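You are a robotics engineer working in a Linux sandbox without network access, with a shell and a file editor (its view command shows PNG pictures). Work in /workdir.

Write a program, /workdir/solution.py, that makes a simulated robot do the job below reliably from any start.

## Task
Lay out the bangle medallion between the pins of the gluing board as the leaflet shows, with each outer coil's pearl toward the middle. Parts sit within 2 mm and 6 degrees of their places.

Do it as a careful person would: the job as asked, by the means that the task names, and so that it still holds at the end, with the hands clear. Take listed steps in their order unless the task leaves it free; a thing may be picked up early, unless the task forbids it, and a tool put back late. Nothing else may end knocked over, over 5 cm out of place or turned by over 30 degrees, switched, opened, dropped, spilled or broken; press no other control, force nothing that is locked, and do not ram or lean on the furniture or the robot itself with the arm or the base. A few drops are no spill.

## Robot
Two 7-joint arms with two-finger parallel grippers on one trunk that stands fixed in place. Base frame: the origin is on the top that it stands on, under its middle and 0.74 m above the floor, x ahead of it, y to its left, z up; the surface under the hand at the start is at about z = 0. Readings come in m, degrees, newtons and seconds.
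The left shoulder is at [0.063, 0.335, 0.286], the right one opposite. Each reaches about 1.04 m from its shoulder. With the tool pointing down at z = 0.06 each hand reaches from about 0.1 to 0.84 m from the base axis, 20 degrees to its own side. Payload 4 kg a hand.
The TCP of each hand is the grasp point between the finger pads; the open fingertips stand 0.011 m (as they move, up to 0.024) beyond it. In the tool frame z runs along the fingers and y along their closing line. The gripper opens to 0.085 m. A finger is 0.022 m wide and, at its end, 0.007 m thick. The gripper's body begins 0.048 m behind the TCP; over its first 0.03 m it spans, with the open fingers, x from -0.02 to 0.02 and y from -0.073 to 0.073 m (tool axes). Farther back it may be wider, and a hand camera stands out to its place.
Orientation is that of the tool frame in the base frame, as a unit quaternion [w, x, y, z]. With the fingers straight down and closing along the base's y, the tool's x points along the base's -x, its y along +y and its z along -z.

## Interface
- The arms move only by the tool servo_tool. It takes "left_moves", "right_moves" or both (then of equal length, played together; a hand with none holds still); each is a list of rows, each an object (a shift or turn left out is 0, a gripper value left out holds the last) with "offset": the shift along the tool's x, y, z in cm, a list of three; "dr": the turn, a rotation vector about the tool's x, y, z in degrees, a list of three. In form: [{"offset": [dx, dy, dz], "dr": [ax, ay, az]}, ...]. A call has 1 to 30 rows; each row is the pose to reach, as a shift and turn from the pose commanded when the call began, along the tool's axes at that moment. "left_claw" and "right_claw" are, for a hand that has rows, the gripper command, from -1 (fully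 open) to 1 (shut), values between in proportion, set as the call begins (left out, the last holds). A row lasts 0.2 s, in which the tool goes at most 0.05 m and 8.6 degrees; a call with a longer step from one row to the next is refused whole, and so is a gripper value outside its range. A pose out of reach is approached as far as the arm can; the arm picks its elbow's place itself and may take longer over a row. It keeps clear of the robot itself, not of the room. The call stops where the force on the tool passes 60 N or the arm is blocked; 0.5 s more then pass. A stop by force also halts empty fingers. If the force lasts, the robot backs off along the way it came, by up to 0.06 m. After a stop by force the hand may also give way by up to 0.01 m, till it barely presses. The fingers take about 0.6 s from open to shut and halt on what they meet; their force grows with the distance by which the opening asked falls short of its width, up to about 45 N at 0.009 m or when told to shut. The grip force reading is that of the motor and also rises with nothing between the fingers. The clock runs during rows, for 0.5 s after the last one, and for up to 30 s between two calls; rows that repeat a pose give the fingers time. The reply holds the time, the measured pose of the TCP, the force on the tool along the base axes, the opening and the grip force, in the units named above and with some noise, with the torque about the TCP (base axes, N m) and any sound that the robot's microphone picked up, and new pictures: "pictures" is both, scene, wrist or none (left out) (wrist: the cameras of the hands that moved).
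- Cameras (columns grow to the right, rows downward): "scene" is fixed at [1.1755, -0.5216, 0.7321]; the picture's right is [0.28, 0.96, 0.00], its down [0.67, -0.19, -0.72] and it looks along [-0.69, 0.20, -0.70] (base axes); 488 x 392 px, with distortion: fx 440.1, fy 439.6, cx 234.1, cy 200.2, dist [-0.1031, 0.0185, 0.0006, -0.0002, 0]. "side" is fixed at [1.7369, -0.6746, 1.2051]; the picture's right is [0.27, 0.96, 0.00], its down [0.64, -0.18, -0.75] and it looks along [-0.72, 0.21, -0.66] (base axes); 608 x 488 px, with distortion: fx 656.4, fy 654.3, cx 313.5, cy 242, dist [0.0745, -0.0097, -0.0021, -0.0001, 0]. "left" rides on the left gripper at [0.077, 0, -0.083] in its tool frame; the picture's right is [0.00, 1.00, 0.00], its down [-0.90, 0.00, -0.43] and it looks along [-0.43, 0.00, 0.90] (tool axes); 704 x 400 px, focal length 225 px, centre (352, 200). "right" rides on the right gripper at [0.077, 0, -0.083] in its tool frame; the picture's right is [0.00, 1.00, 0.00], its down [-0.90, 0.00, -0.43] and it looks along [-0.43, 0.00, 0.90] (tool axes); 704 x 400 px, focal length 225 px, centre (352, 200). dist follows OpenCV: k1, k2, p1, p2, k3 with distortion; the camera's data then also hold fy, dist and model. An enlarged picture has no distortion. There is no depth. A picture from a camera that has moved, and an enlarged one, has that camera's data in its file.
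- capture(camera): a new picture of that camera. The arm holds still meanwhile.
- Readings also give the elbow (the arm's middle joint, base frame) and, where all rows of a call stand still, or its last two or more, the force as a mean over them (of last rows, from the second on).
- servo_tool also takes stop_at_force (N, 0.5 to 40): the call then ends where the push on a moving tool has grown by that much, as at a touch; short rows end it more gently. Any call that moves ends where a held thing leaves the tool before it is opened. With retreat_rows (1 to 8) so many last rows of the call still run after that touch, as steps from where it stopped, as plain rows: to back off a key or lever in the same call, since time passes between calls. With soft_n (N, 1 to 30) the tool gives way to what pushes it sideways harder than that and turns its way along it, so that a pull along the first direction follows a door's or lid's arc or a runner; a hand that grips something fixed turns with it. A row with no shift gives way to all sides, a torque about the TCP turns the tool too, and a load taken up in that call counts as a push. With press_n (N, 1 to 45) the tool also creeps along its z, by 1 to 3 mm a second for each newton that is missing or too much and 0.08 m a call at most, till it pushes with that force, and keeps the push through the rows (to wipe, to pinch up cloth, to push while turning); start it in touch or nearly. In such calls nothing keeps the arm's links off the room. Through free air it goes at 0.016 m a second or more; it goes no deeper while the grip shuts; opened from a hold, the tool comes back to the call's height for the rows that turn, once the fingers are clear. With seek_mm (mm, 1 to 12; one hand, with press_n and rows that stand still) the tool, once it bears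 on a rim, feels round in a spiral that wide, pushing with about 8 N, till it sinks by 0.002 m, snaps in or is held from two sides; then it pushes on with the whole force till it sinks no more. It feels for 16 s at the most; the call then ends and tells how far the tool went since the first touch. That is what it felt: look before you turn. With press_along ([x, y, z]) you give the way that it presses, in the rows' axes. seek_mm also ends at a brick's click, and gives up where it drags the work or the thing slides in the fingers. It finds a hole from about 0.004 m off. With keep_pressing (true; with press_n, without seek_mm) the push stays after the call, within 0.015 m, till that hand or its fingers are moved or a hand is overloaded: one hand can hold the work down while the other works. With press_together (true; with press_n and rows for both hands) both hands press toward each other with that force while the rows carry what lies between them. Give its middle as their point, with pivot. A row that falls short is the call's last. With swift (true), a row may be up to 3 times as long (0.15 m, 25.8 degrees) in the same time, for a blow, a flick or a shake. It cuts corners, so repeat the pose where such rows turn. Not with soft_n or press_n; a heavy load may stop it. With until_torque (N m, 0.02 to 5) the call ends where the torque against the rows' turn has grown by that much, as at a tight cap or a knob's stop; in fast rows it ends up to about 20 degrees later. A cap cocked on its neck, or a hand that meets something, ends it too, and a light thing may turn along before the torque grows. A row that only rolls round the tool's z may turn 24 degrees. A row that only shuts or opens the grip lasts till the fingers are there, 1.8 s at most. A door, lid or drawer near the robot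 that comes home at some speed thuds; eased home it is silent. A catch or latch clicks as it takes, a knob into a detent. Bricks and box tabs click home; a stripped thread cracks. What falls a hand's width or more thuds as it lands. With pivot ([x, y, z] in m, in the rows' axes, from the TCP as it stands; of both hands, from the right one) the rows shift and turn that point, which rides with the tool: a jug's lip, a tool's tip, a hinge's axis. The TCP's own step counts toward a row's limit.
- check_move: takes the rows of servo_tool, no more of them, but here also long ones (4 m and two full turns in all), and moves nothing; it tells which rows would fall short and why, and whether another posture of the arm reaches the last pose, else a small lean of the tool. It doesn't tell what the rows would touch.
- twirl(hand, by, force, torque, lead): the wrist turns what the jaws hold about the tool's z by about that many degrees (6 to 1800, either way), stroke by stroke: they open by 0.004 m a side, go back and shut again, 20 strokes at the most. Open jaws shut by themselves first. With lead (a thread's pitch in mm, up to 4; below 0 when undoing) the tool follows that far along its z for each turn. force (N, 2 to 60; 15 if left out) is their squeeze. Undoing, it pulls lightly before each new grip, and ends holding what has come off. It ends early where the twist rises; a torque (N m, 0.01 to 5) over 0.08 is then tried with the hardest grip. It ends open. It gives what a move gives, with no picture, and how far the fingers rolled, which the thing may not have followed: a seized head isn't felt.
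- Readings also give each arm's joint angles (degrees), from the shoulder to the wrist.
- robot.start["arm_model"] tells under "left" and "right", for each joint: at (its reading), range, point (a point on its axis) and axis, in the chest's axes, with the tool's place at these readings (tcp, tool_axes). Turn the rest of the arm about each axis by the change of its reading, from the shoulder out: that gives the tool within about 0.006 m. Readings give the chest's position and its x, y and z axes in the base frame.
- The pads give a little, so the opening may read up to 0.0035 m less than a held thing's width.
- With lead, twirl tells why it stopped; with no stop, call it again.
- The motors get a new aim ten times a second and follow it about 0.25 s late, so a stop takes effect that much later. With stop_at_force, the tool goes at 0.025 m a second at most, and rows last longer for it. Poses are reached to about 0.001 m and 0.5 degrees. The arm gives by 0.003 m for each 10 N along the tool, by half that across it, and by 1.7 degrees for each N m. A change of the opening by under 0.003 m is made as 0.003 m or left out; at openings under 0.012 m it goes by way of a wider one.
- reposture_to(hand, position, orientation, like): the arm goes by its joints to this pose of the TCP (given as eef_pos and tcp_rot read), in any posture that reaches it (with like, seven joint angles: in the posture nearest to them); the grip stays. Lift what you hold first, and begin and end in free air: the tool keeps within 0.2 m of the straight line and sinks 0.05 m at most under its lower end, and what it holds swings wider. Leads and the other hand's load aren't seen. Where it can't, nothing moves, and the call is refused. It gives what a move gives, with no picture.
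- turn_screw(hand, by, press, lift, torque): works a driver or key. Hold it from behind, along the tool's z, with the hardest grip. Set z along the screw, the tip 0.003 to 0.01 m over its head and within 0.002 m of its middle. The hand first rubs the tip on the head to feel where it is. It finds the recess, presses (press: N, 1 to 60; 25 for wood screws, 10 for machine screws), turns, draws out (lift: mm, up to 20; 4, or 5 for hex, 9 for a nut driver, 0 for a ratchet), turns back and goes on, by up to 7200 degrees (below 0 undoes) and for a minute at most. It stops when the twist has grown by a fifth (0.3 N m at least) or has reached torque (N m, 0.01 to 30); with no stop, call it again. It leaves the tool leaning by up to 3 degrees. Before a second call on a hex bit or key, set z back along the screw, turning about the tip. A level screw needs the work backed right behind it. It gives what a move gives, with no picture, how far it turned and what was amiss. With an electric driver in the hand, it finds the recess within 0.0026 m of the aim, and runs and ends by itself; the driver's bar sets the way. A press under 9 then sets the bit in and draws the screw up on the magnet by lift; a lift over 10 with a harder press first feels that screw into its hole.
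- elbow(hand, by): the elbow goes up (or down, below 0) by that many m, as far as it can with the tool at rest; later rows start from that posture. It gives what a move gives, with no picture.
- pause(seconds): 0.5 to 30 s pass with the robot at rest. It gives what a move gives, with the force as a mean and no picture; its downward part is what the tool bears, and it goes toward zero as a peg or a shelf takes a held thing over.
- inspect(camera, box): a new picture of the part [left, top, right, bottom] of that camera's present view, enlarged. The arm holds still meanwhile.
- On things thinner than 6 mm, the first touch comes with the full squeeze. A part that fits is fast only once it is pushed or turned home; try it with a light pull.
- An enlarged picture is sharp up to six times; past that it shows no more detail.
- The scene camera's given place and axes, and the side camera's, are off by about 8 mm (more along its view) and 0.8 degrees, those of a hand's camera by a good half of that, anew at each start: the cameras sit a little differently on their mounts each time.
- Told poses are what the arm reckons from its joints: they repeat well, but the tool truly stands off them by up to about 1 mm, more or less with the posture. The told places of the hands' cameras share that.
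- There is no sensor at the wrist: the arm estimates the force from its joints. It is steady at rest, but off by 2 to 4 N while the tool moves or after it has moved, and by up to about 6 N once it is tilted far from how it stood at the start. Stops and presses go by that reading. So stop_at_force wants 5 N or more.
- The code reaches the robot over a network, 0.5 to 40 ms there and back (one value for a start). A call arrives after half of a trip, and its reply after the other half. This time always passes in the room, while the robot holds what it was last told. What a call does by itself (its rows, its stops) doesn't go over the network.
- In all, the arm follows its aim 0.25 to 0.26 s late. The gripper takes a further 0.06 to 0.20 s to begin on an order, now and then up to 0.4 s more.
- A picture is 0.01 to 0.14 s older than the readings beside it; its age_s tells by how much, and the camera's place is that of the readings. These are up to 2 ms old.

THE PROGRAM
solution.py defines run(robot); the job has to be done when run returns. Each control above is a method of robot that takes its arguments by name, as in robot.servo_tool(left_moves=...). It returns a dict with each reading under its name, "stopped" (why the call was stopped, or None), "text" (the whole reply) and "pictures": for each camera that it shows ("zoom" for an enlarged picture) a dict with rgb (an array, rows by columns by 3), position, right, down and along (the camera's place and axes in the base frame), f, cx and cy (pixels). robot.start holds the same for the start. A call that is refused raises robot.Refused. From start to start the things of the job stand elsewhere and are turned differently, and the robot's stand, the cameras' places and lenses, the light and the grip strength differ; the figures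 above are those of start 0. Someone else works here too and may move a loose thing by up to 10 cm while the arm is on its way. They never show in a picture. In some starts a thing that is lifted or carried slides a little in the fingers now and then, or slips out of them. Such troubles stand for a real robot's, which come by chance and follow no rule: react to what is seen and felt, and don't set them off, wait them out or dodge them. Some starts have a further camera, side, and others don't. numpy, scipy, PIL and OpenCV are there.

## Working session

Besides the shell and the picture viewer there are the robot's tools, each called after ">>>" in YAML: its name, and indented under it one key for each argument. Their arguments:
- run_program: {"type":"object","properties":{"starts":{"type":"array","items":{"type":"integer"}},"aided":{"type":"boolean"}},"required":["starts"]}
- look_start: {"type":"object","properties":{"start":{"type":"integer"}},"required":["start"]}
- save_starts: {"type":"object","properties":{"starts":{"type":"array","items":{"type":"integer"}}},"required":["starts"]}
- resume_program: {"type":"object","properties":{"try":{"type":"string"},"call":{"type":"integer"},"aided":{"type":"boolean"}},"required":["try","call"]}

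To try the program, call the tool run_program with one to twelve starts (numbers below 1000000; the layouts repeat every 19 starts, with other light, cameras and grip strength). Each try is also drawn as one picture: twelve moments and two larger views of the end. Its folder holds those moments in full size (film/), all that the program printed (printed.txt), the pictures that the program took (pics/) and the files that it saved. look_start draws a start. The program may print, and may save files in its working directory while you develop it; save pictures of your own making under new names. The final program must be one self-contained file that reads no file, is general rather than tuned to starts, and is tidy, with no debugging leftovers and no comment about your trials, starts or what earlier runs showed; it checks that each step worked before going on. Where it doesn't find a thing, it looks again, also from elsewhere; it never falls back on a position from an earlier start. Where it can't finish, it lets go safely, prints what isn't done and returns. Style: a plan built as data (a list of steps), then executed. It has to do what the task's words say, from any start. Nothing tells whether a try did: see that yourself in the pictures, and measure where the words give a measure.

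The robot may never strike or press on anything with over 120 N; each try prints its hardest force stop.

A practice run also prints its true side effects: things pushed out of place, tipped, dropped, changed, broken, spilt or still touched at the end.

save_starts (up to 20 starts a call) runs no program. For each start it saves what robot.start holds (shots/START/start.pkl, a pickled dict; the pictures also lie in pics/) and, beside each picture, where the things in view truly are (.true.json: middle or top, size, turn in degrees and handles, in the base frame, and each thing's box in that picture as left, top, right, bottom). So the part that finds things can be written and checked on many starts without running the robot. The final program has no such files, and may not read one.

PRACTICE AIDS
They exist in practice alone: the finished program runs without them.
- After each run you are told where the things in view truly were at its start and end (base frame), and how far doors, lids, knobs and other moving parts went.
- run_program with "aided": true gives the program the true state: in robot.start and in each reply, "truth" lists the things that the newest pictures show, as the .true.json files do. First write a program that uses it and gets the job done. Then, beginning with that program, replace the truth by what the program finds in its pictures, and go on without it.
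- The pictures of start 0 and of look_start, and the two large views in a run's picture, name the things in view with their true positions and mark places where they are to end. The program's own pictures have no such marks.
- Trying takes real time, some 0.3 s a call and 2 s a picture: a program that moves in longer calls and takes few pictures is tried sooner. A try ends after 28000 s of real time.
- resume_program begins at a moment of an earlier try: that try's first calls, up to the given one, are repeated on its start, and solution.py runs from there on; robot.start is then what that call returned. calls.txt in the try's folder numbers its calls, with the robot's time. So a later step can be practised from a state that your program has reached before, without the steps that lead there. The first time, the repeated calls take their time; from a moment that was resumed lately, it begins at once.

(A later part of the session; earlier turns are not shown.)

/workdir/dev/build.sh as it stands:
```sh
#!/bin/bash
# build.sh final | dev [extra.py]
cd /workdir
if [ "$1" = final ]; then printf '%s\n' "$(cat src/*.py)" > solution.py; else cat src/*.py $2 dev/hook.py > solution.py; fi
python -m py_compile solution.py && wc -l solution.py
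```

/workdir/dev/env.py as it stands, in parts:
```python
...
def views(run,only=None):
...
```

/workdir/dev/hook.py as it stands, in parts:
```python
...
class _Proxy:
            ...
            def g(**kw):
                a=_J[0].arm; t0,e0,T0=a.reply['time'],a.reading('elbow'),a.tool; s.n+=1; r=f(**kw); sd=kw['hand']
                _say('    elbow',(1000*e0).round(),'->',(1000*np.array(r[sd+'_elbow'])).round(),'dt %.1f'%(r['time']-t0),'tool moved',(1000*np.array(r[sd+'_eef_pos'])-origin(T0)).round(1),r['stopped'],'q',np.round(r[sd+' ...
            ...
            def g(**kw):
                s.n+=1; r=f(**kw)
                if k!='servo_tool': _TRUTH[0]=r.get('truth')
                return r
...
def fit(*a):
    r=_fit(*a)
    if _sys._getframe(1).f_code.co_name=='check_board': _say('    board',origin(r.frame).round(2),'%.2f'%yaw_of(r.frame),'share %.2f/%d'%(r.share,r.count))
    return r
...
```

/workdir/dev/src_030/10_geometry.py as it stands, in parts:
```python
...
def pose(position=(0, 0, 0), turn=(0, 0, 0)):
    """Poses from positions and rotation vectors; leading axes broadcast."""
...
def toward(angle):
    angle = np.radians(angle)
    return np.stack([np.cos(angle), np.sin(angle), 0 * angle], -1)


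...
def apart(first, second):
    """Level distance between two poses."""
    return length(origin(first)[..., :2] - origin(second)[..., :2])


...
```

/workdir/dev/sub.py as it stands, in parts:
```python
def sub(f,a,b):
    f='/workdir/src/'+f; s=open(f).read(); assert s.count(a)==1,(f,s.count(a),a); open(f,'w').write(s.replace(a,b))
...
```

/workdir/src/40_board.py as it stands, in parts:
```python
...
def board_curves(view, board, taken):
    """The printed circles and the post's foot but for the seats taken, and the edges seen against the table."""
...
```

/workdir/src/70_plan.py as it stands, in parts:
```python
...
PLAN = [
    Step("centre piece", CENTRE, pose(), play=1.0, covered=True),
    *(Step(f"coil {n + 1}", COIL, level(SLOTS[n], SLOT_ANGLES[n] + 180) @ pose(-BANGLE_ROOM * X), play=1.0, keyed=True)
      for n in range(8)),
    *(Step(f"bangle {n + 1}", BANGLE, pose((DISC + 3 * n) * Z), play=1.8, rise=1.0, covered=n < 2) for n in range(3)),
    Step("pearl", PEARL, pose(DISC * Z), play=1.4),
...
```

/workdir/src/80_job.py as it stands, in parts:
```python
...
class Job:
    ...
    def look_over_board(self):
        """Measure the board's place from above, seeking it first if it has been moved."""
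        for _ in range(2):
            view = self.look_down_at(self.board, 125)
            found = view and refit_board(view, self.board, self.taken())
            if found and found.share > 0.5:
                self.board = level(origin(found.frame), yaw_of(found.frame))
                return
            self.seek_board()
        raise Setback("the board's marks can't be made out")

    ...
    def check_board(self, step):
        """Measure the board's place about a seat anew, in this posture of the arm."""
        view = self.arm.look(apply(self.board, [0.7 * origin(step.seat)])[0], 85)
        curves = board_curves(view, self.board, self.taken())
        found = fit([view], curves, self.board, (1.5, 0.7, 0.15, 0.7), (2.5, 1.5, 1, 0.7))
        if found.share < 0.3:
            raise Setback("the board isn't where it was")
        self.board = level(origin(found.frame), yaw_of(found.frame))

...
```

```bash
cd /workdir; cat dev/t69.py dev/env.py dev/hook.py; cat src/20_view.py; cat src/70_plan.py; cat src/00_head.py
```

```text
from env import *
run=sys.argv[1]; idx=[int(a) for a in sys.argv[2:]]
V=views(run,lambda n,e:n in idx); ims=[]
order=[s.name for s in PLAN]
for n in idx:
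    v=V[n]; e=v.e; k=order.index(e['step']) if e['step'] in order else 15
    taken=[s.seat for s in PLAN[:k+1]]
    curves=board_curves(v,e['board'],taken); f=fit([v],curves,e['board'],(1.5,.7,.15,.7),(2.5,1.5,1,.7)); im=v.rgb.copy()
    print(n,e['cast'],'%.2f'%f.share,f.count)
    for c in curves:
        t,seen=trace(v,c,f.frame,0.7); P=apply(f.frame,c.points)
        miss=np.abs((t[:,3:6]*apply(f.frame,t[:,:3])).sum(1)-t[:,6]); good=t[miss<.315,:3]
        for u in v.pixels(P): cv2.circle(im,tuple(int(x) for x in u),1,(255,0,0),-1)
        for u in v.pixels(apply(f.frame,t[:,:3])): cv2.circle(im,tuple(int(x) for x in u),1,(0,0,255),-1)
        for u in v.pixels(apply(f.frame,good)): cv2.circle(im,tuple(int(x) for x in u),1,(0,200,0),-1)
        if seen: print('   ',c.side,seen,len(t),len(good),end=';')
    print(); ims.append(im)
while len(ims)%2: ims.append(0*ims[0])
cv2.imwrite('a.png',np.vstack([np.hstack(ims[i:i+2]) for i in range(0,len(ims),2)])[...,::-1])
import sys,time,pickle,json,glob
for _f in sorted(glob.glob('/workdir/src/*.py')): exec(compile(open(_f).read(),_f,'exec'))
from ut import load,sheet
np.set_printoptions(precision=2,suppress=True,linewidth=170)
def six(T): return np.r_[origin(T),turn_of(T)]
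def overlay(view,curves,frame,col=(0,255,255),im=None):
    im=view.rgb.copy() if im is None else im
    for c in curves:
        P=apply(frame,c.points); P=P+c.swell*unit(np.cross(c.tangents@frame[:3,:3].T,origin(view.camera)-P))
        for u in view.pixels(P): cv2.circle(im,tuple(int(x) for x in np.rint(u*8)),8,col,-1,cv2.LINE_AA,3)
    return im
def views(run,only=None):
    d='/workdir/runs/'+run
    out=[]
    fs=sorted((f for f in glob.glob(d+'/pics/*.png') if not f.split('/')[-1].startswith('000')),key=lambda f:int(f.split('/')[-1].split('_')[0]))
    E=pickle.load(open(d+'/views.pkl','rb'))
    if len(fs)!=len(E): print('pics',len(fs),'views',len(E))
    for n,e in enumerate(E):
        if only and not only(n,e): out.append(None); continue
        t=e['told']; v=View(dict(rgb=cv2.imread(fs[n])[...,::-1] if len(fs)==len(E) else cv2.imdecode(e['png'],1),position=origin(t)/1000,right=t[:3,0],down=t[:3,1],along=t[:3,2],f=e['focal'][0],cx=e['middle'][0],cy=e['middle'][1]),e['mount'],e['cast'])
        v.e=e; v.tag=e['tag']; out.append(v)
    return out
def truth(s):
    T={}
    for f in sorted(glob.glob(f'/workdir/shots/{s%19}/pics/*.true.json')):
        for t in json.load(open(f))['things']: T[(t['name'],tuple(t['centre']))]=t
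    return [(t['name'],1000*np.array(t['centre']),t['yaw']) for t in T.values()]


# ---- development hooks (not part of the final program)
import pickle as _pickle, time as _time, sys as _sys, traceback as _tb
_LOG=[]; _TXT=[]; _J=[None]; _STEP=['']; _TRUTH=[None]; _QUIET=[0]; _SETTLE=[]
_NAMES={'centre piece':'pink centre piece','coil':'pearl coil','bangle':'thin bangle','pearl':'loose pearl','hanging ring':'hanging ring','pompom':'tight pompom'}
class _Proxy:
    def __init__(s,r): s._r=r; s.n=0
    def __getattr__(s,k):
        f=getattr(s._r,k)
        if k=='elbow':
            def g(**kw):
                a=_J[0].arm; t0,e0,T0=a.reply['time'],a.reading('elbow'),a.tool; s.n+=1; r=f(**kw); sd=kw['hand']
                _say('    elbow',(1000*e0).round(),'->',(1000*np.array(r[sd+'_elbow'])).round(),'dt %.1f'%(r['time']-t0),'tool moved',(1000*np.array(r[sd+'_eef_pos'])-origin(T0)).round(1),r['stopped'],'q',np.round(r[sd+'_joint angles'])); return r
            return g
        if k in ('servo_tool','inspect','capture'):
            def g(**kw):
                s.n+=1; r=f(**kw)
                if k!='servo_tool': _TRUTH[0]=r.get('truth')
                return r
            return g
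        return f
def _say(*a): _TXT.append(' '.join(str(x) for x in a))
def _six(T): return np.r_[origin(T),turn_of(T)].round(2)
def _hd(a,T): return 'p%s h%.0f tw%.0f lean%.0f wr%.0f'%(origin(T).round(1),wrapped(heading_of(T)),a.twist_of(T),lean_of(T),length(a.wrist_of(T)))
def _things():
    t=_TRUTH[0]
    return (t.get('things',[]) if isinstance(t,dict) else t) or []
def _vs(kind,fr):
    c=[t for t in _things() if t['name']==_NAMES[kind.name] or (kind is PEARL and 'pearl' in t['name'] and 'coil' not in t['name'] and 'stand' not in t['name'])]
    if not c: return ''
    t=min(c,key=lambda t:length(1000*np.array(t['centre'])-origin(fr)))
    return 'TRUTH d%s z%.0f'%((origin(fr)[:2]-1000*np.array(t['centre'][:2])).round(1),origin(fr)[2]-1000*t['foot_top_z'][0])+(' dyaw %.1f'%wrapped(yaw_of(fr)-180-t['yaw']) if kind is COIL else '')+(' tilt %s'%t['tilt'] if t['tilt'] else '')
_look=Arm.look
def _logged(self,centre=None,radius=0.0):
    v=_look(self,centre,radius); f=_sys._getframe(1); j=_J[0]
    if f.f_code.co_name=='behold': f=f.f_back
    v.index=len(_LOG)
    _LOG.append(dict(tag=f.f_code.co_name,step=_STEP[0],told=v.told,focal=v.focal,middle=v.middle,mount=v.mount,cast=self.cast,png=cv2.imencode('.jpg',v.rgb,[1,90])[1],tool=self.tool,opening=self.opening,centre=centre,side=self.side,time=self.reply['time'],q=self.reading('joint angles'),board=j and j.board,fits=[],held=j and j.held and j.held.frame,truth=_things()))
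    _say('  view',v.index,f.f_code.co_name,'c%d t%.0f'%(self.robot.n,self.reply['time']),_hd(self,self.tool),'q',self.reading('joint angles').round().astype(int),'F',self.reading('wrist_force'),'op %.1f/%.0f'%(self.opening,self.reading('gripper_force')))
    return v
Arm.look=_logged
_locate=locate
def locate(view,kind,guess,*a,**k):
    r=_locate(view,kind,guess,*a,**k)
    _LOG[view.index]['fits'].append(dict(kind=kind.name,guess=guess,frame=r and r.frame,share=r and r.share))
    if r or not _QUIET[0]: _say('    locate',kind.name,*(('at',origin(r.frame).round(1),'yaw %.1f lean %.1f'%(yaw_of(r.frame),lean_of(r.frame)),'moved',origin(r.frame-guess).round(1),'%.1f'%wrapped(yaw_of(r.frame)-yaw_of(guess)),'share %.2f/%d'%(r.share,r.count),_vs(kind,r.frame)) if r else ('NONE',)))
    return r
_fit=fit
def fit(*a):
    r=_fit(*a)
    if _sys._getframe(1).f_code.co_name=='check_board': _say('    board',origin(r.frame).round(2),'%.2f'%yaw_of(r.frame),'share %.2f/%d'%(r.share,r.count))
    return r
_refit=refit_board
def refit_board(*a):
    r=_refit(*a); _say('    refit',origin(r.frame).round(2),'%.2f'%yaw_of(r.frame),'share %.2f/%d'%(r.share,r.count)); return r
def _wrap(cls,name,after,quiet=0):
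    f=getattr(cls,name)
    def g(self,*a,**k):
        t=_time.process_time(); _QUIET[0]+=quiet
        try: r=f(self,*a,**k)
        except Setback as e: _say('!!',name,e); raise
        finally: _QUIET[0]-=quiet
        after(self,r,a,_time.process_time()-t); return r
    g.__name__=name; setattr(cls,name,g)
_wrap(Job,'choose_grip',lambda j,r,a,t:_say('  grip',_hd(j.arm,r[0]),'op',r[1],'held',origin(inverse(r[0])@a[1].frame).round(1),'cpu %.1f'%t))
_wrap(Job,'make_out',lambda j,r,a,t:_say('    made out',r and _six(r.frame),'cpu %.1f'%t),1)
_wrap(Job,'check_hold',lambda j,r,a,t:_say('    held',origin(j.held.frame).round(1)))
_wrap(Job,'calibrate',lambda j,r,a,t:_say('mount',_six(j.arm.mount),'board',origin(j.board).round(2),'%.2f'%yaw_of(j.board),'cast',j.arm.cast))
_wrap(Job,'survey',lambda j,r,a,t:_say('survey cpu %.1f'%t,' '.join('%s(%d,%d,%d)'%(p.kind.name[:2],*origin(p.frame).round()) for p in j.loose),'leaflet',j.leaflet and (_six(j.leaflet[0]).round().tolist(),round(j.leaflet[1])),'rests',len(j.rests)))
_wrap(Job,'recover',lambda j,r,a,t:_say('  recovered'))
_wrap(Job,'pick',lambda j,r,a,t:_say('    picked op %.1f/%.0f'%(j.arm.opening,j.arm.reading('gripper_force')),origin(j.held.frame).round(1)))
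_wrap(Job,'place',lambda j,r,a,t:None)
_wrap(Job,'find',lambda j,r,a,t:None)
_wrap(Arm,'lower',lambda m,r,a,t:_say('    lower',r,'err',origin(m.tool-a[0]).round(1),'F',m.reading('wrist_force')))
_follow=Arm.follow
def _fl(self,poses,opening=None,**o):
    before=self.tool; r=_follow(self,poses,opening,**o)
    _SETTLE.append((before,poses[-1],self.tool,len(poses),_sys._getframe(2).f_code.co_name,self.reading('joint angles')))
    if not r: _say('    STOPPED',self.reply['stopped'],_hd(self,self.tool),'goal',_hd(self,poses[-1]),'q',self.reading('joint angles').round(),'F',self.reading('wrist_force'))
    return r
Arm.follow=_fl
_seated=seated
def seated(step,board,frame,*al):
    r=_seated(step,board,frame,*al); m=inverse(board@step.seat)@frame; _say('  seated',step.name,r,origin(m).round(1),'lean %.1f'%lean_of(m),'yaw %.1f'%yaw_of(m) if step.keyed else ''); return r
_work=Job.work
def _l(self,step,strict):
    _STEP[0]=step.name; _say('==',step.name); return _work(self,step,strict)
Job.work=_l
_review=Job.review
def _r(self):
    _STEP[0]='review'; _say('== review'); return _review(self)
Job.review=_r
_init=Job.__init__
def _i(self,*a): _J[0]=self; _init(self,*a)
Job.__init__=_i
_run=run
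def run(robot):
    np.set_printoptions(precision=2,suppress=True,linewidth=250)
    t=_time.time(); del _LOG[:],_TXT[:],_SETTLE[:]
    try: _run(_Proxy(robot))
    except Exception: _say(_tb.format_exc()); print(_tb.format_exc()[-600:])
    finally:
        _pickle.dump(_LOG,open('views.pkl','wb')); _pickle.dump(_SETTLE,open('moves.pkl','wb')); open('trace.txt','w').write('\n'.join(_TXT)+'\n'); print('real %.0f s, %d pictures'%(_time.time()-t,len(_LOG)))
# ---------------------------------------------------------------- pictures

# A tone is a weighted sum of the logarithms of red, green and blue.
BRIGHT = (1 / 3, 1 / 3, 1 / 3)
WARM = (1, 0, -1)
PINK = (1, -2, 1)
GREEN = (-1, 1, 0)
RED = (1, -1, 0)
BROWN = (2 / 3, -1 / 3, -4 / 3)


class View:
    """A picture with its camera: mount is its true pose in its told one, cast its colour cast."""

    def __init__(self, picture, mount=np.eye(4), cast=0.0):
        self.rgb = np.ascontiguousarray(picture["rgb"], np.uint8)
        axes = np.array([picture["right"], picture["down"], picture["along"]], float).T
        self.told = pose(1000 * np.array(picture["position"]), Rotation.from_matrix(axes).as_rotvec(degrees=True))
        self.mount = mount
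        self.focal = np.array([picture["f"], picture.get("fy", picture["f"])])
        self.middle = np.array([picture["cx"], picture["cy"]])
        self.distortion = picture.get("dist", (0, 0))[:2]
        self.logs = cv2.GaussianBlur(np.log(self.rgb + np.float32(10)), (0, 0), 0.7) - np.float32(cast)

    @property
    def camera(self):
        return self.told @ self.mount

    def pixels(self, points):
        seen = apply(inverse(self.camera), points)
        flat = seen[..., :2] / np.maximum(seen[..., 2:], 1e-3)
        square = np.minimum((flat ** 2).sum(-1, keepdims=True), 1.5)
        flat = flat * (1 + self.distortion[0] * square + self.distortion[1] * square ** 2)
        return np.clip(flat * self.focal + self.middle, -1e4, 1e4)

    def rays(self, pixels):
        flat = (pixels - self.middle) / self.focal
        return unit(np.column_stack([flat, np.ones(len(pixels))]) @ self.camera[:3, :3].T)

    def grain(self, point):
        """What one pixel measures at that point."""
        return max((point - origin(self.camera)) @ self.camera[:3, 2], 20.0) / self.focal[0]

    def colours(self, points, blur=0.0):
        """Log colours at an array of points of shape (rows, columns, 3); NaN outside the picture."""
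        logs = cv2.GaussianBlur(self.logs, (0, 0), blur) if blur > 0.7 else self.logs
        where = self.pixels(points).astype(np.float32)
        return cv2.remap(logs, where, None, cv2.INTER_LINEAR, borderValue=(np.nan,) * 3)


class Chart:
    """A view redrawn as a square map of the xy plane of a frame."""

    def __init__(self, view, frame, half, step):
        self.frame, self.step, self.count = frame, step, int(half / step)
        ticks = np.arange(-self.count, self.count + 1) * step
        self.points = apply(frame, lattice(ticks, ticks, [0])).reshape(len(ticks), len(ticks), 3)
        logs = view.colours(self.points, 0.4 * step / view.grain(origin(frame)))
        self.seen = np.isfinite(logs).all(-1)
        fill = np.median(logs[self.seen], 0) if self.seen.any() else 0
        self.logs = np.where(self.seen[..., None], logs, fill).astype(np.float32)

    def tone(self, weights):
        return self.logs @ np.float32(weights)

    def band(self, image, inner, outer, weight=np.ones_like):
        """The mean of the image over a ring about each cell, weighted by a function of the angle round it."""
        reach = int(outer / self.step) + 1
        rows, columns = np.ogrid[-reach:reach + 1, -reach:reach + 1]
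        radius = np.hypot(rows, columns) * self.step
        kernel = np.clip(np.minimum(radius - inner if inner else np.inf, outer - radius) / self.step + 0.5, 0, 1)
        kernel = kernel * weight(np.arctan2(columns, rows)) / kernel.sum()
        return cv2.filter2D(np.float32(image), -1, np.float32(kernel))

    def roundness(self, inner, outer):
        """How far the lines in a ring about each cell run round that cell; 1 at best."""
        bright = self.tone(BRIGHT)
        slope = (cv2.Sobel(bright, -1, 0, 1) + 1j * cv2.Sobel(bright, -1, 1, 0)) / (8 * self.step)
        lines = slope ** 2 / (np.abs(slope) ** 2 + 0.03 ** 2)
        return (self.band(lines.real, inner, outer, lambda angle: np.cos(2 * angle))
                + self.band(lines.imag, inner, outer, lambda angle: np.sin(2 * angle)))

    def peaks(self, score, spacing, least):
        """The cells of the local maxima of a score, best first."""
        top = ndimage.maximum_filter(score, 2 * int(spacing / self.step) + 1)
        cells = np.argwhere((score == top) & (score > least) & self.seen)
        return cells[np.argsort(-score[tuple(cells.T)])]

    def read(self, image, cells):
        cells = np.clip(np.rint(cells).astype(int), 0, 2 * self.count)
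        return image[cells[..., 0], cells[..., 1]]

    def frame_at(self, cell, yaw=0.0):
        return self.frame @ level(np.append((np.asarray(cell) - self.count) * self.step, 0), yaw)


# ---------------------------------------------------------------- the plan

@dataclass(frozen=True, eq=False)
class Step:
    name: str
    kind: Kind
    seat: np.ndarray        # in the board's frame
    play: float             # how far it may be seen to lie beside its seat
    rise: float = 2.0       # and how far over or under it
    keyed: bool = False     # whether its turn matters
    pinched: bool = False   # whether it is centred with the fingers once it is down
    covered: bool = False   # whether later parts hide it


DISC = CENTRE.body[0][1]
BANGLE_ROOM = 0.4       # the coils go this far outward, so that the bangles pass them freely
PLAN = [
    Step("centre piece", CENTRE, pose(), play=1.0, covered=True),
    *(Step(f"coil {n + 1}", COIL, level(SLOTS[n], SLOT_ANGLES[n] + 180) @ pose(-BANGLE_ROOM * X), play=1.0, keyed=True)
      for n in range(8)),
    *(Step(f"bangle {n + 1}", BANGLE, pose((DISC + 3 * n) * Z), play=1.8, rise=1.0, covered=n < 2) for n in range(3)),
    Step("pearl", PEARL, pose(DISC * Z), play=1.4),
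    Step("hanging ring", RING, pose(POST), play=1.6),
    Step("pompom", POMPOM, pose(NEST), play=1.3, pinched=True),
]
TOLERANCES = np.array([2.0, 2.0, 6.0, 6.0])     # the task's: sideways, upward, lean and turn
LAYING = (0, 0, 0, 0.2, 0.4, 0.6, 0.6, 0.8, 1, 1)   # the lenience of each attempt at a step
MENDING = (1.3, 1, 1, 1, 1)             # the same in the review, which only touches what is plainly amiss
ROLL_OPENING = 15.0                     # puts the idle finger between the centre coil and the bangles
ROLL_HEIGHT = 7.5                       # over the pearl's foot, so that the finger bears on it lightly
CARRY_HEIGHT = 48.0                     # of the fingertips or of the foot of what they hold
APPROACHES = ((13.0, 0), (5.0, 10))     # the opening beyond the part's width as the fingers come, and its cost
RELEASE_ROOM = 4.0                      # the same as they go
LONGEST_DROP = 20.0
MARGINS = (0.6, 2.0, 5.0)               # the room about the fingers: needed, good and ample


"""Lay out the bangle medallion between the pins of the gluing board.

Lengths are in mm and angles in degrees. Poses are 4 x 4 matrices in the base frame.
One arm does the job, guided by the camera on its hand: it finds the board, calibrates
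the camera on it, surveys the table and then works through PLAN, part by part.
"""
from dataclasses import dataclass, replace
from itertools import islice

import cv2
import numpy as np
from scipy import ndimage, optimize
from scipy.spatial.transform import Rotation


class Setback(Exception):
    """An attempt went wrong in a way that another attempt may put right."""
```

```bash
cd /workdir; cat src/50_arm.py; ls runs | tail -40; for d in runs/03[04]_*; do echo -n "$d: "; grep -h '    board' $d/trace.txt | sed 's/.*share //' | sort | head -8 | tr '\n' ' '; echo; done
```

```text
# ---------------------------------------------------------------- the arm

WIDEST = 85.0
PAD_HALF = 11.0
LENS = np.array([77.0, 0, -83])      # the camera's place in the tool frame
WRIST = np.array([0, 0, -309.5])
WRIST_RANGE = (251.0, 722.0)         # from the shoulder
TWIST_RANGE = (30.0, 322.0)          # heading less the arm's bearing; the last joint's stops lie outside it
ELBOW_ROOM = 90.0                    # how far the elbow may stand beside the arm's upright plane
PICTURE = np.array([704, 400])
LOOK_HEIGHT = 330.0                  # above all that stands on the table
SQUEEZES = (3.0, 6.5)                # how far the opening asked falls short of a width: at first, and for a weak grip


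def tool_pose(position, heading, tilt=0.0):
    """Fingers down and the camera looking toward the heading; a tilt above 0 swings the fingers that way."""
    return level(position, heading) @ about(Y, 180 - np.asarray(tilt, float))


def heading_of(tool):
    return bearing(tool[..., :2, 1]) - 90


def fingertip(opening):
    """How far the fingertips stand beyond the TCP; they swing on links 57 mm long."""
    return np.sqrt(57.15 ** 2 - (opening / 2 - 5.3) ** 2) - 32.4


class Arm:
    def __init__(self, robot, side):
        self.robot, self.side, self.reply = robot, side, robot.start
        self.creep = []         # the camera's told places since that reply; they show how the arm has crept
        shoulder = np.array(robot.start["arm_model"][side]["point"][1])
        self.shoulder = 1000 * (shoulder + robot.start["chest position"])
        self.mount, self.cast = np.eye(4), 0.0
        self.aim = self.tool    # the commanded pose, drawn a little toward the measured one after each move
        self.trail = []         # the last poses that the tool has passed
        self.home = None        # the reply at an easy posture high over the board
        self.squeeze = SQUEEZES[0]

    def reading(self, name):
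        return np.array(self.reply[f"{self.side}_{name}"], float)

    @property
    def tool(self):
        turn = Rotation.from_quat(np.roll(self.reading("tcp_rot"), -1)).as_rotvec(degrees=True)
        return pose(1000 * self.reading("eef_pos") + (self.creep[-1] - self.creep[0] if self.creep else 0), turn)

    @property
    def opening(self):
        return 1000 * float(self.reading("opening"))

    @property
    def holds(self):
        return self.reading("gripper_force") > 2

    def wrist_of(self, tool):
        return origin(tool @ pose(WRIST)) - self.shoulder

    def twist_of(self, tool):
        return (heading_of(tool) - bearing(self.wrist_of(tool))) % 360

    def spans(self, tool):
        wrist = self.wrist_of(tool)
        return (length(wrist) > WRIST_RANGE[0]) & (length(wrist) < WRIST_RANGE[1]) & (length(wrist[..., :2]) > 200)

    def strain(self, tool):
        """How awkward the poses are for the arm; infinite for those out of its reach."""
        twist, stretch = self.twist_of(tool), length(self.wrist_of(tool))
        cost = (((twist - 180) / 110) ** 6 + (lean_of(tool) / 12) ** 2
                + np.maximum(WRIST_RANGE[0] + 37 - stretch, 0) / 6 + np.maximum(stretch - WRIST_RANGE[1] + 30, 0) / 6)
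        return np.where(self.spans(tool) & (twist > TWIST_RANGE[0]) & (twist < TWIST_RANGE[1]), cost, np.inf)

    def path(self, start, goal, pace):
        """Poses in a line from start to goal, turning the way round that the last joint allows."""
        swing = self.twist_of(goal) - self.twist_of(start) + wrapped(
            bearing(self.wrist_of(goal)) - bearing(self.wrist_of(start)))
        leans = [inverse(level(origin(end), heading_of(end))) @ end for end in (start, goal)]
        shift, bend = origin(goal - start), turn_of(inverse(leans[0]) @ leans[1])
        count = int(max(length(shift) / pace, (abs(swing) + length(bend)) / 8)) + 1
        share = np.arange(1, count + 1) / count
        return (level(origin(start) + np.outer(share, shift), heading_of(start) + share * swing)
                @ leans[0] @ pose(turn=np.outer(share, bend)))

    def rows(self, poses):
        steps = inverse(self.aim) @ poses
        return {f"{self.side}_moves": [{"offset": (offset / 10).tolist(), "dr": turn.tolist()}
                                       for offset, turn in zip(origin(steps), turn_of(steps))]}

    def follow(self, poses, opening=None, **options):
        """Run through the poses; False if something stopped the arm."""
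        if opening is not None:
            options[f"{self.side}_claw"] = float(np.clip(1 - 2 * opening / WIDEST, -1, 1))
        for part in np.array_split(poses, len(poses) // 24 + 1):
            self.reply, self.creep = self.robot.servo_tool(**self.rows(part), **options), []
            passed = part[:length(origin(part - self.tool)).argmin() + 1]
            self.trail = [*self.trail, *passed][-5:]
            error = inverse(part[-1]) @ self.tool
            if self.reply["stopped"] or length(origin(error)) > 6:
                self.aim = self.tool
                return False
            self.aim = part[-1] @ pose(0.35 * origin(error), 0.35 * turn_of(error))
        return True

    def move(self, goal, pace=40.0, **options):
        if not self.follow(self.path(self.aim, goal, pace), **options):
            raise Setback(f"the arm stopped short ({self.reply['stopped'] or 'out of reach'})")

    def sweep(self, goal, pace=40.0, **options):
        """Move through free air in stages. A turn of the hand swings the elbow out toward the walls: raise it again."""
        poses = self.path(self.aim, goal, pace)
        for stage in np.array_split(poses, len(poses) // 13 + 1):
            self.move(stage[-1], pace, **options)
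            elbow = 1000 * self.reading("elbow") - self.shoulder
            if abs(elbow @ toward(bearing(self.wrist_of(self.tool)) + 90)) > ELBOW_ROOM:
                self.reply = self.robot.elbow(hand=self.side, by=0.15)

    def lift(self, height):
        if origin(self.tool)[2] < height - 2:
            self.move(raised(self.tool, height - origin(self.tool)[2]), pace=15)

    def park(self):
        self.lift(LOOK_HEIGHT)
        out = (origin(self.tool) - self.shoulder) * [1, 1, 0]
        self.move(pose(290 * unit(out) - out) @ self.tool)

    def straighten(self):
        """If the wrist has bent over to its other side, where it can't turn as planned, go up and back to home."""
        if self.reading("joint angles")[5] > 0:
            return
        for _ in range(10):
            if origin(self.tool)[2] < LOOK_HEIGHT - 20:
                self.follow(self.path(self.aim, raised(self.aim, LOOK_HEIGHT - origin(self.aim)[2]), 15))
        self.lift(LOOK_HEIGHT - 20)
        place, turn, joints = (self.home[f"{self.side}_{name}"] for name in ("eef_pos", "tcp_rot", "joint angles"))
        self.reply = self.robot.reposture_to(hand=self.side, position=place, orientation=turn, like=joints)
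        self.creep = []
        self.aim = self.tool

    def lower(self, goal):
        """Go gently to a pose below; False if the hand met something on the way."""
        if origin(self.tool - goal)[2] > 20:
            self.move(raised(goal, 16), pace=15)
        if self.follow(self.path(self.aim, goal, 4), stop_at_force=7):
            self.settle(goal)
        return length(origin(self.tool - goal)) < 2

    def settle(self, goal):
        """Work off the small error that a move leaves, as long as nothing pushes back; whether the tool is near."""
        for _ in range(6):
            error = origin(self.tool - goal)
            if (length(error[:2]) < 0.45 and abs(error[2]) < 0.7) or length(self.reading("wrist_force")) > 7:
                break
            self.move(goal)
        return apart(self.tool, goal) < 0.8

    def set_opening(self, opening):
        self.follow(np.array([self.aim] * 4), opening)

    def grasp(self, width, force):
        """Shut the fingers on a thing of that width, and further if they press with less than that force."""
        self.set_opening(width - self.squeeze)
        if self.reading("gripper_force") < force:
            self.set_opening(width - SQUEEZES[1])
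            if self.holds:
                self.squeeze = SQUEEZES[1]

    def look(self, centre=None, radius=0.0):
        """A picture from the hand, enlarged to show a ball about the centre if one is given."""
        if centre is None:
            picture = self.robot.capture(camera=self.side)["pictures"][self.side]
        else:
            seen = origin(inverse(self.tool @ pose(LENS, -25.5 * Y) @ about(Z, 90) @ self.mount) @ pose(centre))
            scale = 224.6 / max(seen[2], 20)
            half = PICTURE / 2 / np.clip(PICTURE[1] / 2 / (scale * radius), 1, 6)
            middle = np.clip(PICTURE / 2 + scale * seen[:2], half, PICTURE - half)
            box = [int(round(edge)) for edge in (*(middle - half), *(middle + half))]
            picture = self.robot.inspect(camera=self.side, box=box)["pictures"]["zoom"]
        self.creep.append(1000 * np.array(picture["position"]))
        return View({**picture, "position": origin(self.tool @ pose(LENS)) / 1000}, self.mount, self.cast)

    def viewpoint(self, target, distance, heading, tilt=0.0, ahead=0.0):
        """The tool pose whose camera has the target at that distance, that many degrees ahead of the fingers' way."""
        sight = origin(about(Y, -np.asarray(ahead, float)) @ pose(np.multiply.outer(distance, Z)))
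        return tool_pose(target, heading, tilt) @ pose(-LENS - sight)


029_start41
029_start43
029_start46
029_start48
029_start52
029_start56
030_start39
030_start40
030_start42
030_start44
030_start45
030_start47
030_start49
030_start50
030_start51
030_start52
030_start53
030_start54
031_start60
031_start61
031_start62
031_start63
031_start64
031_start65
031_start66
031_start67
031_start68
031_start69
031_start70
031_start71
032_start39
033_start39
034_start0
034_start2
034_start47
034_start52
034_start61
034_start62
034_start63
034_start65
runs/030_start39: 0.30/124 0.34/106 0.35/153 0.36/118 0.42/134 0.43/123 0.44/102 0.45/109 
runs/030_start40: 0.43/117 0.47/143 0.48/182 0.49/172 0.55/307 0.59/140 0.59/88 0.60/137 
runs/030_start42: 0.36/133 0.39/169 0.40/127 0.41/111 0.44/149 0.45/136 0.45/185 0.48/212 
runs/030_start44: 0.38/119 0.42/145 0.44/149 0.44/154 0.44/169 0.45/177 0.46/193 0.46/253 
runs/030_start45: 0.37/147 0.39/104 0.39/157 0.40/172 0.41/122 0.41/175 0.44/148 0.46/142 
runs/030_start47: 0.44/172 0.47/122 0.48/200 0.51/161 0.52/172 0.56/127 0.58/320 0.59/176 
runs/030_start49: 0.45/138 0.46/173 0.48/157 0.52/217 0.54/155 0.56/178 0.56/79 0.57/313 
runs/030_start50: 0.41/169 0.42/139 0.46/166 0.50/120 0.51/217 0.53/172 0.54/156 0.56/310 
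runs/030_start51: 0.38/157 0.41/129 0.41/179 0.44/149 0.51/137 0.53/74 0.54/101 0.54/142 
runs/030_start52: 0.44/140 0.45/123 0.47/160 0.50/153 0.50/193 0.53/221 0.54/168 0.54/182 
runs/030_start53: 0.35/112 0.38/151 0.42/180 0.44/62 0.45/151 0.50/195 0.52/218 0.55/117 
runs/030_start54: 0.45/140 0.46/201 0.48/163 0.48/193 0.52/127 0.55/133 0.56/180 0.56/311 
runs/034_start0: 0.43/169 0.43/184 0.44/119 0.44/137 0.47/161 0.49/148 0.52/126 0.52/216 
runs/034_start2: 0.51/149 0.52/183 0.54/173 0.54/204 0.55/133 0.56/80 0.58/324 0.60/92 
runs/034_start47: 0.43/134 0.45/175 0.47/196 0.49/161 0.51/115 0.54/182 0.55/133 0.55/167 
runs/034_start52: 0.43/134 0.48/163 0.50/196 0.53/171 0.53/223 0.56/164 0.57/327 0.58/138 
runs/034_start61: 0.29/43 0.29/93 0.30/107 0.33/112 0.34/130 0.36/147 0.40/105 0.41/176 
runs/034_start62: 0.42/134 0.48/162 0.48/191 0.50/209 0.53/279 0.57/178 0.58/197 0.60/64 
runs/034_start63: 0.39/125 0.45/152 0.47/193 0.49/271 0.51/228 0.53/172 0.54/157 0.57/82 
runs/034_start65: 0.44/147 0.45/163 0.48/199 0.54/231 0.56/314 0.56/69 0.58/116 0.61/121 
```

```bash
cd /workdir/dev; cat > t70.py <<'EOF'
from env import *
from multiprocessing import Pool
order=[s.name for s in PLAN]
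def job(run):
    rng=np.random.default_rng(0)
    V=views(run,lambda n,e:e['tag']=='check_board'); out=[]
    for n,v in enumerate(V):
        if v is None: continue
        e=v.e; k=order.index(e['step']) if e['step'] in order else 15
        taken=[s.seat for s in PLAN[:k+1]]
        def go(b):
            f=fit([v],board_curves(v,b,taken),b,(1.5,.7,.15,.7),(2.5,1.5,1,.7)); return f
        f=go(e['board']); row=[n,k,f.share,f.count]
        for d in (5,10,30):
            b=pose(d*toward(rng.uniform(0,360)))@e['board']; g=go(b)
            row+=[g.share,g.count,apart(g.frame,f.frame)]
        out.append(row)
    return np.array(out)
runs=sys.argv[1:]
with Pool(6) as p: R=p.map(job,runs)
for r,a in zip(runs,R):
    print(r,'true',np.sort(a[:,2])[:4],np.sort(a[:,3])[:4])
    for i in (4,7,10):
        m=a[:,i+2]>1; print('    off',m.sum(),np.sort(a[m,i])[::-1][:5],np.percentile(a[m,i],50).round(2),np.sort(a[m,i+1])[::-1][:4])
EOF
nproc; timeout 560 python3 t70.py 034_start61 030_start39 034_start2 030_start53
```

```text
2
034_start61 true [0.26 0.29 0.29 0.3 ] [43. 58. 59. 81.]
    off 10 [0.74 0.53 0.48 0.44 0.37] 0.28 [76. 64. 57. 55.]
    off 53 [0.65 0.57 0.5  0.47 0.39] 0.1 [109. 107. 105.  85.]
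    off 53 [0.53 0.4  0.32 0.19 0.16] 0.03 [78. 53. 52. 51.]
030_start39 true [0.27 0.27 0.28 0.29] [46. 50. 57. 61.]
    off 12 [0.63 0.5  0.42 0.27 0.22] 0.2 [71. 67. 65. 57.]
    off 55 [0.46 0.37 0.37 0.36 0.31] 0.09 [82. 81. 77. 75.]
    off 59 [0.51 0.45 0.32 0.23 0.18] 0.03 [80. 68. 55. 44.]
034_start2 true [0.36 0.38 0.4  0.44] [61. 65. 80. 88.]
    off 9 [0.62 0.6  0.31 0.29 0.27] 0.27 [98. 79. 65. 63.]
    off 49 [0.46 0.45 0.44 0.44 0.42] 0.1 [107. 104.  97.  89.]
    off 49 [0.51 0.35 0.33 0.29 0.21] 0.03 [100.  87.  84.  80.]
030_start53 true [0.35 0.35 0.35 0.38] [34. 67. 67. 79.]
    off 10 [0.66 0.66 0.43 0.31 0.27] 0.24 [97. 90. 69. 68.]
    off 55 [0.65 0.65 0.51 0.44 0.41] 0.08 [92. 90. 88. 79.]
    off 58 [0.52 0.34 0.26 0.24 0.23] 0.03 [83. 82. 75. 72.]
```

```bash
cd /workdir; for d in runs/03[04]_*; do echo -n "$d: "; grep -h '    refit' $d/trace.txt | tail -n +6 | sed 's/.*share //' | tr '\n' ' '; echo; done; grep -n '!!' runs/034_*/trace.txt
```

```text
runs/030_start39: 0.58/272 0.81/106 
runs/030_start40: 1.00/126 
runs/030_start42: 0.98/126 
runs/030_start44: 0.99/132 0.96/132 0.99/137 0.98/127 
runs/030_start45: 0.73/385 1.00/128 
runs/030_start47: 0.91/118 
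runs/030_start49: 0.98/128 
runs/030_start50: 1.00/126 
runs/030_start51: 0.77/343 0.96/121 
runs/030_start52: 1.00/130 
runs/030_start53: 0.99/129 
runs/030_start54: 1.00/130 
runs/034_start0: 0.99/132 
runs/034_start2: 1.00/128 
runs/034_start47: 0.81/290 0.94/122 
runs/034_start52: 0.76/418 0.87/260 1.00/129 
runs/034_start61: 0.61/212 0.64/221 0.58/102 0.94/120 
runs/034_start62: 0.79/99 0.90/114 
runs/034_start63: 0.74/376 0.99/133 
runs/034_start65: 0.72/336 0.98/127 
runs/034_start47/trace.txt:132:!! pick the fingers closed on nothing
runs/034_start52/trace.txt:33:!! pick it is no longer where it was
runs/034_start52/trace.txt:203:!! pick the arm stopped short (stopped in row 5 (right hand): the held thing left the tool; the commanded pose is now the measured one)
runs/034_start63/trace.txt:56:!! pick it is no longer where it was
runs/034_start65/trace.txt:82:!! pick the fingers closed on nothing
```

```bash
cd /workdir/dev; cat > e.py <<'EOF'
from sub import *
sub('80_job.py','found.share < 0.3:','found.share < 0.2:')
sub('80_job.py','found and found.share > 0.5:','found and found.share > 0.4:')
sub('70_plan.py','''TOLERANCES = np.array([2.0, 2.0, 6.0, 6.0])     # the task's: sideways, upward, lean and turn
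LAYING = (0, 0, 0, 0.2, 0.4, 0.6, 0.6, 0.8, 1, 1)   # the lenience of each attempt at a step
MENDING = (1.3, 1, 1, 1, 1)             # the same in the review, which only touches what is plainly amiss
''','''TOLERANCES = np.array([2.0, 2.0, 6.0, 6.0])         # the task's: sideways, upward, lean and turn
LAYING = (0, 0, 0, 0.2, 0.4, 0.6, 0.6, 0.8, 1, 1)   # the lenience of each attempt at a step
MENDING = (1.3, 1, 1, 1, 1)                         # the same in the review, which only touches what is plainly amiss

''')
EOF
cat sub.py; python3 e.py; cd ..; dev/build.sh final; cat dev/final_check.py; python3 dev/final_check.py 2>&1 | tail; awk 'length>120' solution.py; wc -l solution.py; cat src/45_parts.py
```

```text
def sub(f,a,b):
    f='/workdir/src/'+f; s=open(f).read(); assert s.count(a)==1,(f,s.count(a),a); open(f,'w').write(s.replace(a,b))
def cut(f,a,b,new):
    f='/workdir/src/'+f; s=open(f).read(); assert s.count(a)==1,(f,s.count(a),a); i=s.index(a); j=s.index(b,i+1); open(f,'w').write(s[:i]+new+s[j:])
1512 solution.py
# measures the parts against the board in the review pictures of a run (no calibration needed)
from env import *
def pic(f):
    j=json.load(open(f[:-4]+'.json')); return View(dict(j,rgb=cv2.imread(f)[...,::-1]))
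def files(run): return {int(f.split('/')[-1].split('_')[0]):f for f in glob.glob(f'/workdir/runs/{run}/pics/*.png')}
def rel(run,nb,npart,step,board):
    F=files(run); vb,vp=pic(F[nb]),pic(F[npart]); taken=[s.seat for s in PLAN]
    b=refit_board(vb,board,taken); b=fit([vb],board_curves(vb,b.frame,taken),b.frame,(3,3,1,1),(1.5,1,0.7))
    p=locate(vp,step.kind,b.frame@step.seat,6)
    m=inverse(b.frame@step.seat)@p.frame
    return origin(m).round(1),round(yaw_of(m),1),round(lean_of(m),1),round(b.share,2),b.count
if __name__=='__main__':
    B=level([497,-451,18],-135)
    print(rel('031_start61',539,540,PLAN[7],B),rel('031_start61',539,538,PLAN[7],B))
    F=files('031_start63'); print(sorted(F)[-14:])
(array([-0.9,  1.6,  1.9]), np.float64(0.3), np.float64(0.0), 0.91, 99) (array([-0.9,  1.6,  1.8]), np.float64(0.0), np.float64(0.0), 0.91, 99)
[488, 490, 491, 493, 494, 496, 497, 498, 500, 501, 503, 505, 506, 507]
1512 solution.py
# ---------------------------------------------------------------- the parts

# A part's frame lies in the middle of its foot; a coil's x points to its pearl.
# The groove between a coil's turns: its radius at every 6 degrees.
GROOVE = np.array([
    937, 962, 990, 1012, 1019, 1033, 1059, 1078, 1087, 1096, 1105, 1119, 1127, 1130, 1132, 1132, 1141, 1145, 1135,
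    1131, 1132, 1131, 1123, 1114, 1107, 1094, 1084, 1075, 1066, 1061, 1054, 1044, 1036, 1037, 1039, 1038, 1040,
    1046, 1060, 1075, 1075, 1068, 1070, 1074, 1080, 1084, 1084, 1080, 1078, 1082, 1092, 1098, 1087, 1084, 1088,
    1103, 1116, 1118, 1126, 1137, 1153, 1181, 1192, 1204, 1219, 1234, 1240, 1246, 1258, 1269, 1287, 1285, 1291,
    1302, 1307, 1308, 1318, 1325, 1324, 1315, 1311, 1312, 1315, 1304, 1294, 1289, 1279, 1273, 1278, 1262, 1255,
    1248, 1250, 1242, 1238, 1240, 1246, 1259, 1260, 1258, 1258, 1263, 1268, 1267, 1261, 1262, 1261, 1263, 1260,
    1257, 1254, 1249, 1256, 1268, 1269, 1271, 1285, 1299, 1317, 1324, 1344, 1368, 1385, 1423]) / 100
GROOVE_ANGLES = -86.6 + 6.0 * np.arange(len(GROOVE))
GROOVE_HEIGHT = 9.8
GROOVE_POINTS = GROOVE[:, None] * toward(GROOVE_ANGLES) + GROOVE_HEIGHT * Z
# Ways in which a fallen coil may lie on other things.
TUMBLES = np.array([pose(5 * Z), pose(10 * Z)] + [
    pose((2 + lean / 4) * Z, lean * toward(way)) for lean in (12, 24, 36, 48) for way in range(0, 360, 720 // lean)])
BANGLE_BORE = 30.5
REST_HEIGHT = 16.0
STAND_HEIGHT = 12.0


@dataclass(frozen=True, eq=False)
class Mark:
    """How a part shows from above: a ring whose tone is higher than in the rings beside it."""
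    tone: tuple
    ring: tuple
    beside: tuple       # the last of these lies outside the part
    contrast: float
    warm: tuple         # the range of the ring's own colour
    pink: tuple
    height: float
    wound: bool = False     # whether lines run round it, which tell it even among its like


@dataclass(frozen=True, eq=False)
class Kind:
    name: str
    body: tuple         # pairs of radius and height
    levels: tuple       # the heights at which it may lie, likeliest first
    mark: Mark
    curves: list
    width: float        # between the pads
    waist: float        # the height at which the pads take it
    bite: float         # how far inside the pads' edges that point should lie
    lowest: float       # how low the fingertips may go
    graze: float = 0.0  # how far they may press into what it lies on
    force: float = 12   # the least with which the pads should press
    share: float = 0.3  # of its curves, what has to be seen
    reaches: tuple = (3, 1.5, 0.8, 0.6)
    slant: float = 3    # the angle from above at which it is best measured
    ball: bool = False
    elusive: bool = False   # easily mistaken from afar and easily knocked, so it is sought before the work begins

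    @property
    def radius(self):
        return self.body[0][0]


@dataclass(eq=False)
class Part:
    kind: Kind
    frame: np.ndarray
    traced: bool = False    # whether its place is known from more than a survey


def tube(radius, height, girth, tone, contrast):
    return [circle(radius, 90, height * Z, tone=tone, contrast=contrast, side=side, swell=side * girth)
            for side in (1, -1)]


def ball(radius, height, tone, contrast):
    return [circle(0, 72, height * Z, tone=tone, contrast=contrast, side=1, swell=radius)]


CENTRE = Kind(
    "centre piece", ((33.5, 1.2), (15, 11)), (0, BOARD_HEIGHT),
    Mark(PINK, (19, 31), ((0, 13), (36, 42)), 0.3, (0, 0.5), (0.55, 1.2), 1),
    [circle(33.15, 120, 0.6 * Z, tone=PINK, contrast=0.2, side=1, swell=0.4)],
    width=29.5, waist=8, bite=4.5, lowest=2.5)
COIL = Kind(
    "coil", ((15, 10),), (0, BOARD_HEIGHT),
    Mark(BROWN, (9, 14), ((19, 25),), 0.2, (0.35, 1.1), (-0.5, -0.1), 8, wound=True),
    [Curve(GROOVE_POINTS, unit(np.gradient(GROOVE_POINTS, axis=0)))],
    width=29.5, waist=9, bite=4, lowest=1, share=0.72, reaches=(0.8, 0.6, 0.5))
BANGLE = Kind(
    "bangle", ((33.5, 3),), (REST_HEIGHT, 0, BOARD_HEIGHT + 10),
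    Mark(GREEN, (30.5, 33.5), ((26, 29), (35, 38)), 0.1, (-1.5, 0.4), (-4, -0.15), 1.5),
    tube(31.95, 1.5, 1.25, GREEN, 0.25),
    width=66.8, waist=1.5, bite=3.3, lowest=-4, graze=2.3, share=0.45, reaches=(3, 1.6, 1.2), slant=25)
PEARL = Kind(
    "pearl", ((4.5, 9),), (STAND_HEIGHT, 0, BOARD_HEIGHT),
    Mark(BRIGHT, (0, 3), ((5.5, 8.5),), 0.1, (0, 0.5), (-0.25, 0.15), 4.5),
    ball(4.45, 4.5, None, 0.15),
    width=8.8, waist=4.5, bite=1.8, lowest=2.5, share=0.45, reaches=(2, 1, 0.6), ball=True, elusive=True)
RING = Kind(
    "hanging ring", ((24, 7),), (0, BOARD_HEIGHT),
    Mark(WARM, (17.5, 23.5), ((10, 15), (26, 31)), 0.3, (1, 2.5), (-0.9, 0.3), 3.5),
    tube(20.5, 3.5, 3.5, WARM, 0.2),
    width=48, waist=3.5, bite=2.5, lowest=0.8)
POMPOM = Kind(
    "pompom", ((22, 40),), (0, BOARD_HEIGHT),
    Mark(RED, (0, 19), ((27, 35),), 0.8, (1, 3), (1, 3), 17),
    ball(21.5, 15.5, RED, 0.3),
    width=38, waist=17, bite=8, lowest=5, force=5, reaches=(6, 5, 5), ball=True)


def spot(view, kind, around, half, step=1.0):
    """Where the view shows the kind's mark near a level frame: pairs of (score, frame), best first."""
    mark = kind.mark
    chart = Chart(view, raised(around, mark.height), half, step)
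    tone = chart.tone(mark.tone)
    score = chart.band(tone, *mark.ring) - np.max([chart.band(tone, *ring) for ring in mark.beside], 0)
    if mark.wound:
        score += 8 * (chart.roundness(mark.ring[0] - 2, mark.ring[1] + 2.5) - 0.2)
    colours, whole = chart.band(chart.logs, *mark.ring), chart.band(chart.seen, *mark.ring)
    spokes = toward(np.arange(48) * 7.5)[:, :2] / step
    found = []
    for cell in chart.peaks(score, 12, mark.contrast):
        warm, pink = colours[tuple(cell)] @ WARM, colours[tuple(cell)] @ PINK
        if whole[tuple(cell)] > 0.8 and mark.warm[0] < warm < mark.warm[1] and mark.pink[0] < pink < mark.pink[1]:
            ring, outside = (chart.read(tone, cell + np.multiply.outer(np.linspace(*radii, 5), spokes)).mean(0)
                             for radii in (mark.ring, mark.beside[-1]))
            weakest = (ring - outside).reshape(8, -1).mean(1).min()
            found.append(((score[tuple(cell)] + 2 * weakest) / 3, raised(chart.frame_at(cell), -mark.height)))
    return sorted(found, key=lambda pair: -pair[0])


def top_bangle(views, seat, guess):
    """The pose of the uppermost of the bangles stacked about a seat, from views on opposite sides; or None."""
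    curves = [replace(curve, upper=True, swell=1.5 * curve.side) for curve in BANGLE.curves]
    ways = np.arange(6) * 60.0
    starts = [guess, seat, raised(seat, -3), *(seat @ pose(2 * toward(ways) + 3 * Z, 6 * toward(ways - 90)))]
    found = best_fit(fit(views, curves, start, (3, 3, 8, 0.01), (3, 1.6, 1)) for start in starts)
    return found if found.share > BANGLE.share else None


def align_groove(view, guess, doubt):
    """The coil's pose near the guess at which its groove lies on the darkest lines."""
    chart = Chart(view, guess @ pose(GROOVE_HEIGHT * Z), 15 + doubt, 0.25)
    bright = chart.tone(BRIGHT)
    lines = np.clip(cv2.GaussianBlur(bright, (0, 0), 3) - cv2.GaussianBlur(bright, (0, 0), 0.7), -0.2, 0.2)
    reach, best = int(15 / chart.step), (-np.inf, guess)
    for yaw in range(0, 360, 8):
        pattern = np.zeros((2 * reach + 1,) * 2, np.float32)
        pattern[tuple(np.rint(apply(about(Z, yaw), GROOVE_POINTS)[:, :2] / chart.step).astype(int).T + reach)] = 1
        _, score, _, (column, row) = cv2.minMaxLoc(cv2.matchTemplate(lines, pattern, cv2.TM_CCORR))
        if score > best[0]:
            best = (score, chart.frame_at((row + reach, column + reach), yaw) @ pose(-GROOVE_HEIGHT * Z))
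    return best[1]


def groove_turn(view, frame):
    """How far a coil is turned from the frame, told by the ends and the bends of its groove."""
    def bends(unwound):
        blurs = [ndimage.gaussian_filter(unwound, (1, width), mode=("wrap", "nearest")) for width in (1.5, 6)]
        lines = np.clip(blurs[0] - blurs[1], -0.25, 0.25)
        return np.fft.rfft(lines - ndimage.gaussian_filter1d(lines, 7, axis=0, mode="wrap"), axis=0)

    radii, angles = np.arange(7, 16, 0.1), np.arange(GROOVE_ANGLES[0] - 3, GROOVE_ANGLES[-1] + 4).astype(int)
    pattern = np.zeros((360, len(radii)))
    beside = radii - np.interp(angles, GROOVE_ANGLES, GROOVE)[:, None]
    np.add.at(pattern, angles % 360, -0.6 * np.exp(-5 * beside ** 2))
    points = apply(frame, toward(np.arange(360.0))[:, None] * radii[:, None] + GROOVE_HEIGHT * Z)
    seen = np.nan_to_num(view.colours(points) @ BRIGHT)
    return wrapped(np.fft.irfft((bends(seen) * bends(pattern).conj()).sum(1), 1440).argmax() / 4)


def locate(view, kind, guess, doubt=4.0):
    """The part's pose within the doubt of the guess, or None if the view doesn't show it there."""
    def refine(start, lean):
        return fit([view], kind.curves, start, (3, 0.1 if kind.ball else 3, lean, 0.01), kind.reaches)

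    hub = kind.curves[0].points[0]
    sight = unit(origin(inverse(guess) @ view.camera) - hub)
    if kind.ball and sight[2] < 0.55:
        # From the side, a ball's outline tells its height rather than its distance: turn it to face the camera.
        swivel = pose(hub, np.degrees(np.arccos(sight[2])) * unit(np.cross(Z, sight))) @ pose(-hub)
        found = locate(view, kind, guess @ swivel, doubt)
        return found and replace(found, frame=found.frame @ inverse(swivel))
    if kind is COIL:
        starts = [align_groove(view, guess, doubt)]
    else:
        count = round(doubt / kind.reaches[0] / 1.5)
        ticks = np.arange(-count, count + 1) * doubt / max(count, 1)
        starts = guess @ pose(lattice(ticks, ticks, [0]))
    lean = 0.01 if kind.ball else 8
    found = best_fit(refine(start, lean) for start in starts)
    plain = refine(pose(origin(found.frame - guess)) @ guess @ about(Z, yaw_of(inverse(guess) @ found.frame)), 0.01)
    if plain.count > 0.9 * found.count:
        found, lean = plain, 0.01
    for _ in range(3 if kind is COIL else 0):
        found = refine(found.frame @ about(Z, groove_turn(view, found.frame)), lean)
    middle = origin(found.frame @ pose(kind.waist * Z))
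    facing = unit(origin(view.camera) - middle) @ found.frame[:3, 2]
    needed = kind.share * (np.clip(facing / 0.8, 0.8, 1) ** 1.5 if kind is COIL else 1)
    if kind is PEARL and np.median(view.colours(middle + lattice([-2, 0, 2], [-2, 0, 2], [0])[None]) @ RED) > 0.18:
        return None
    return found if found.share > needed and found.count > 15 else None
```

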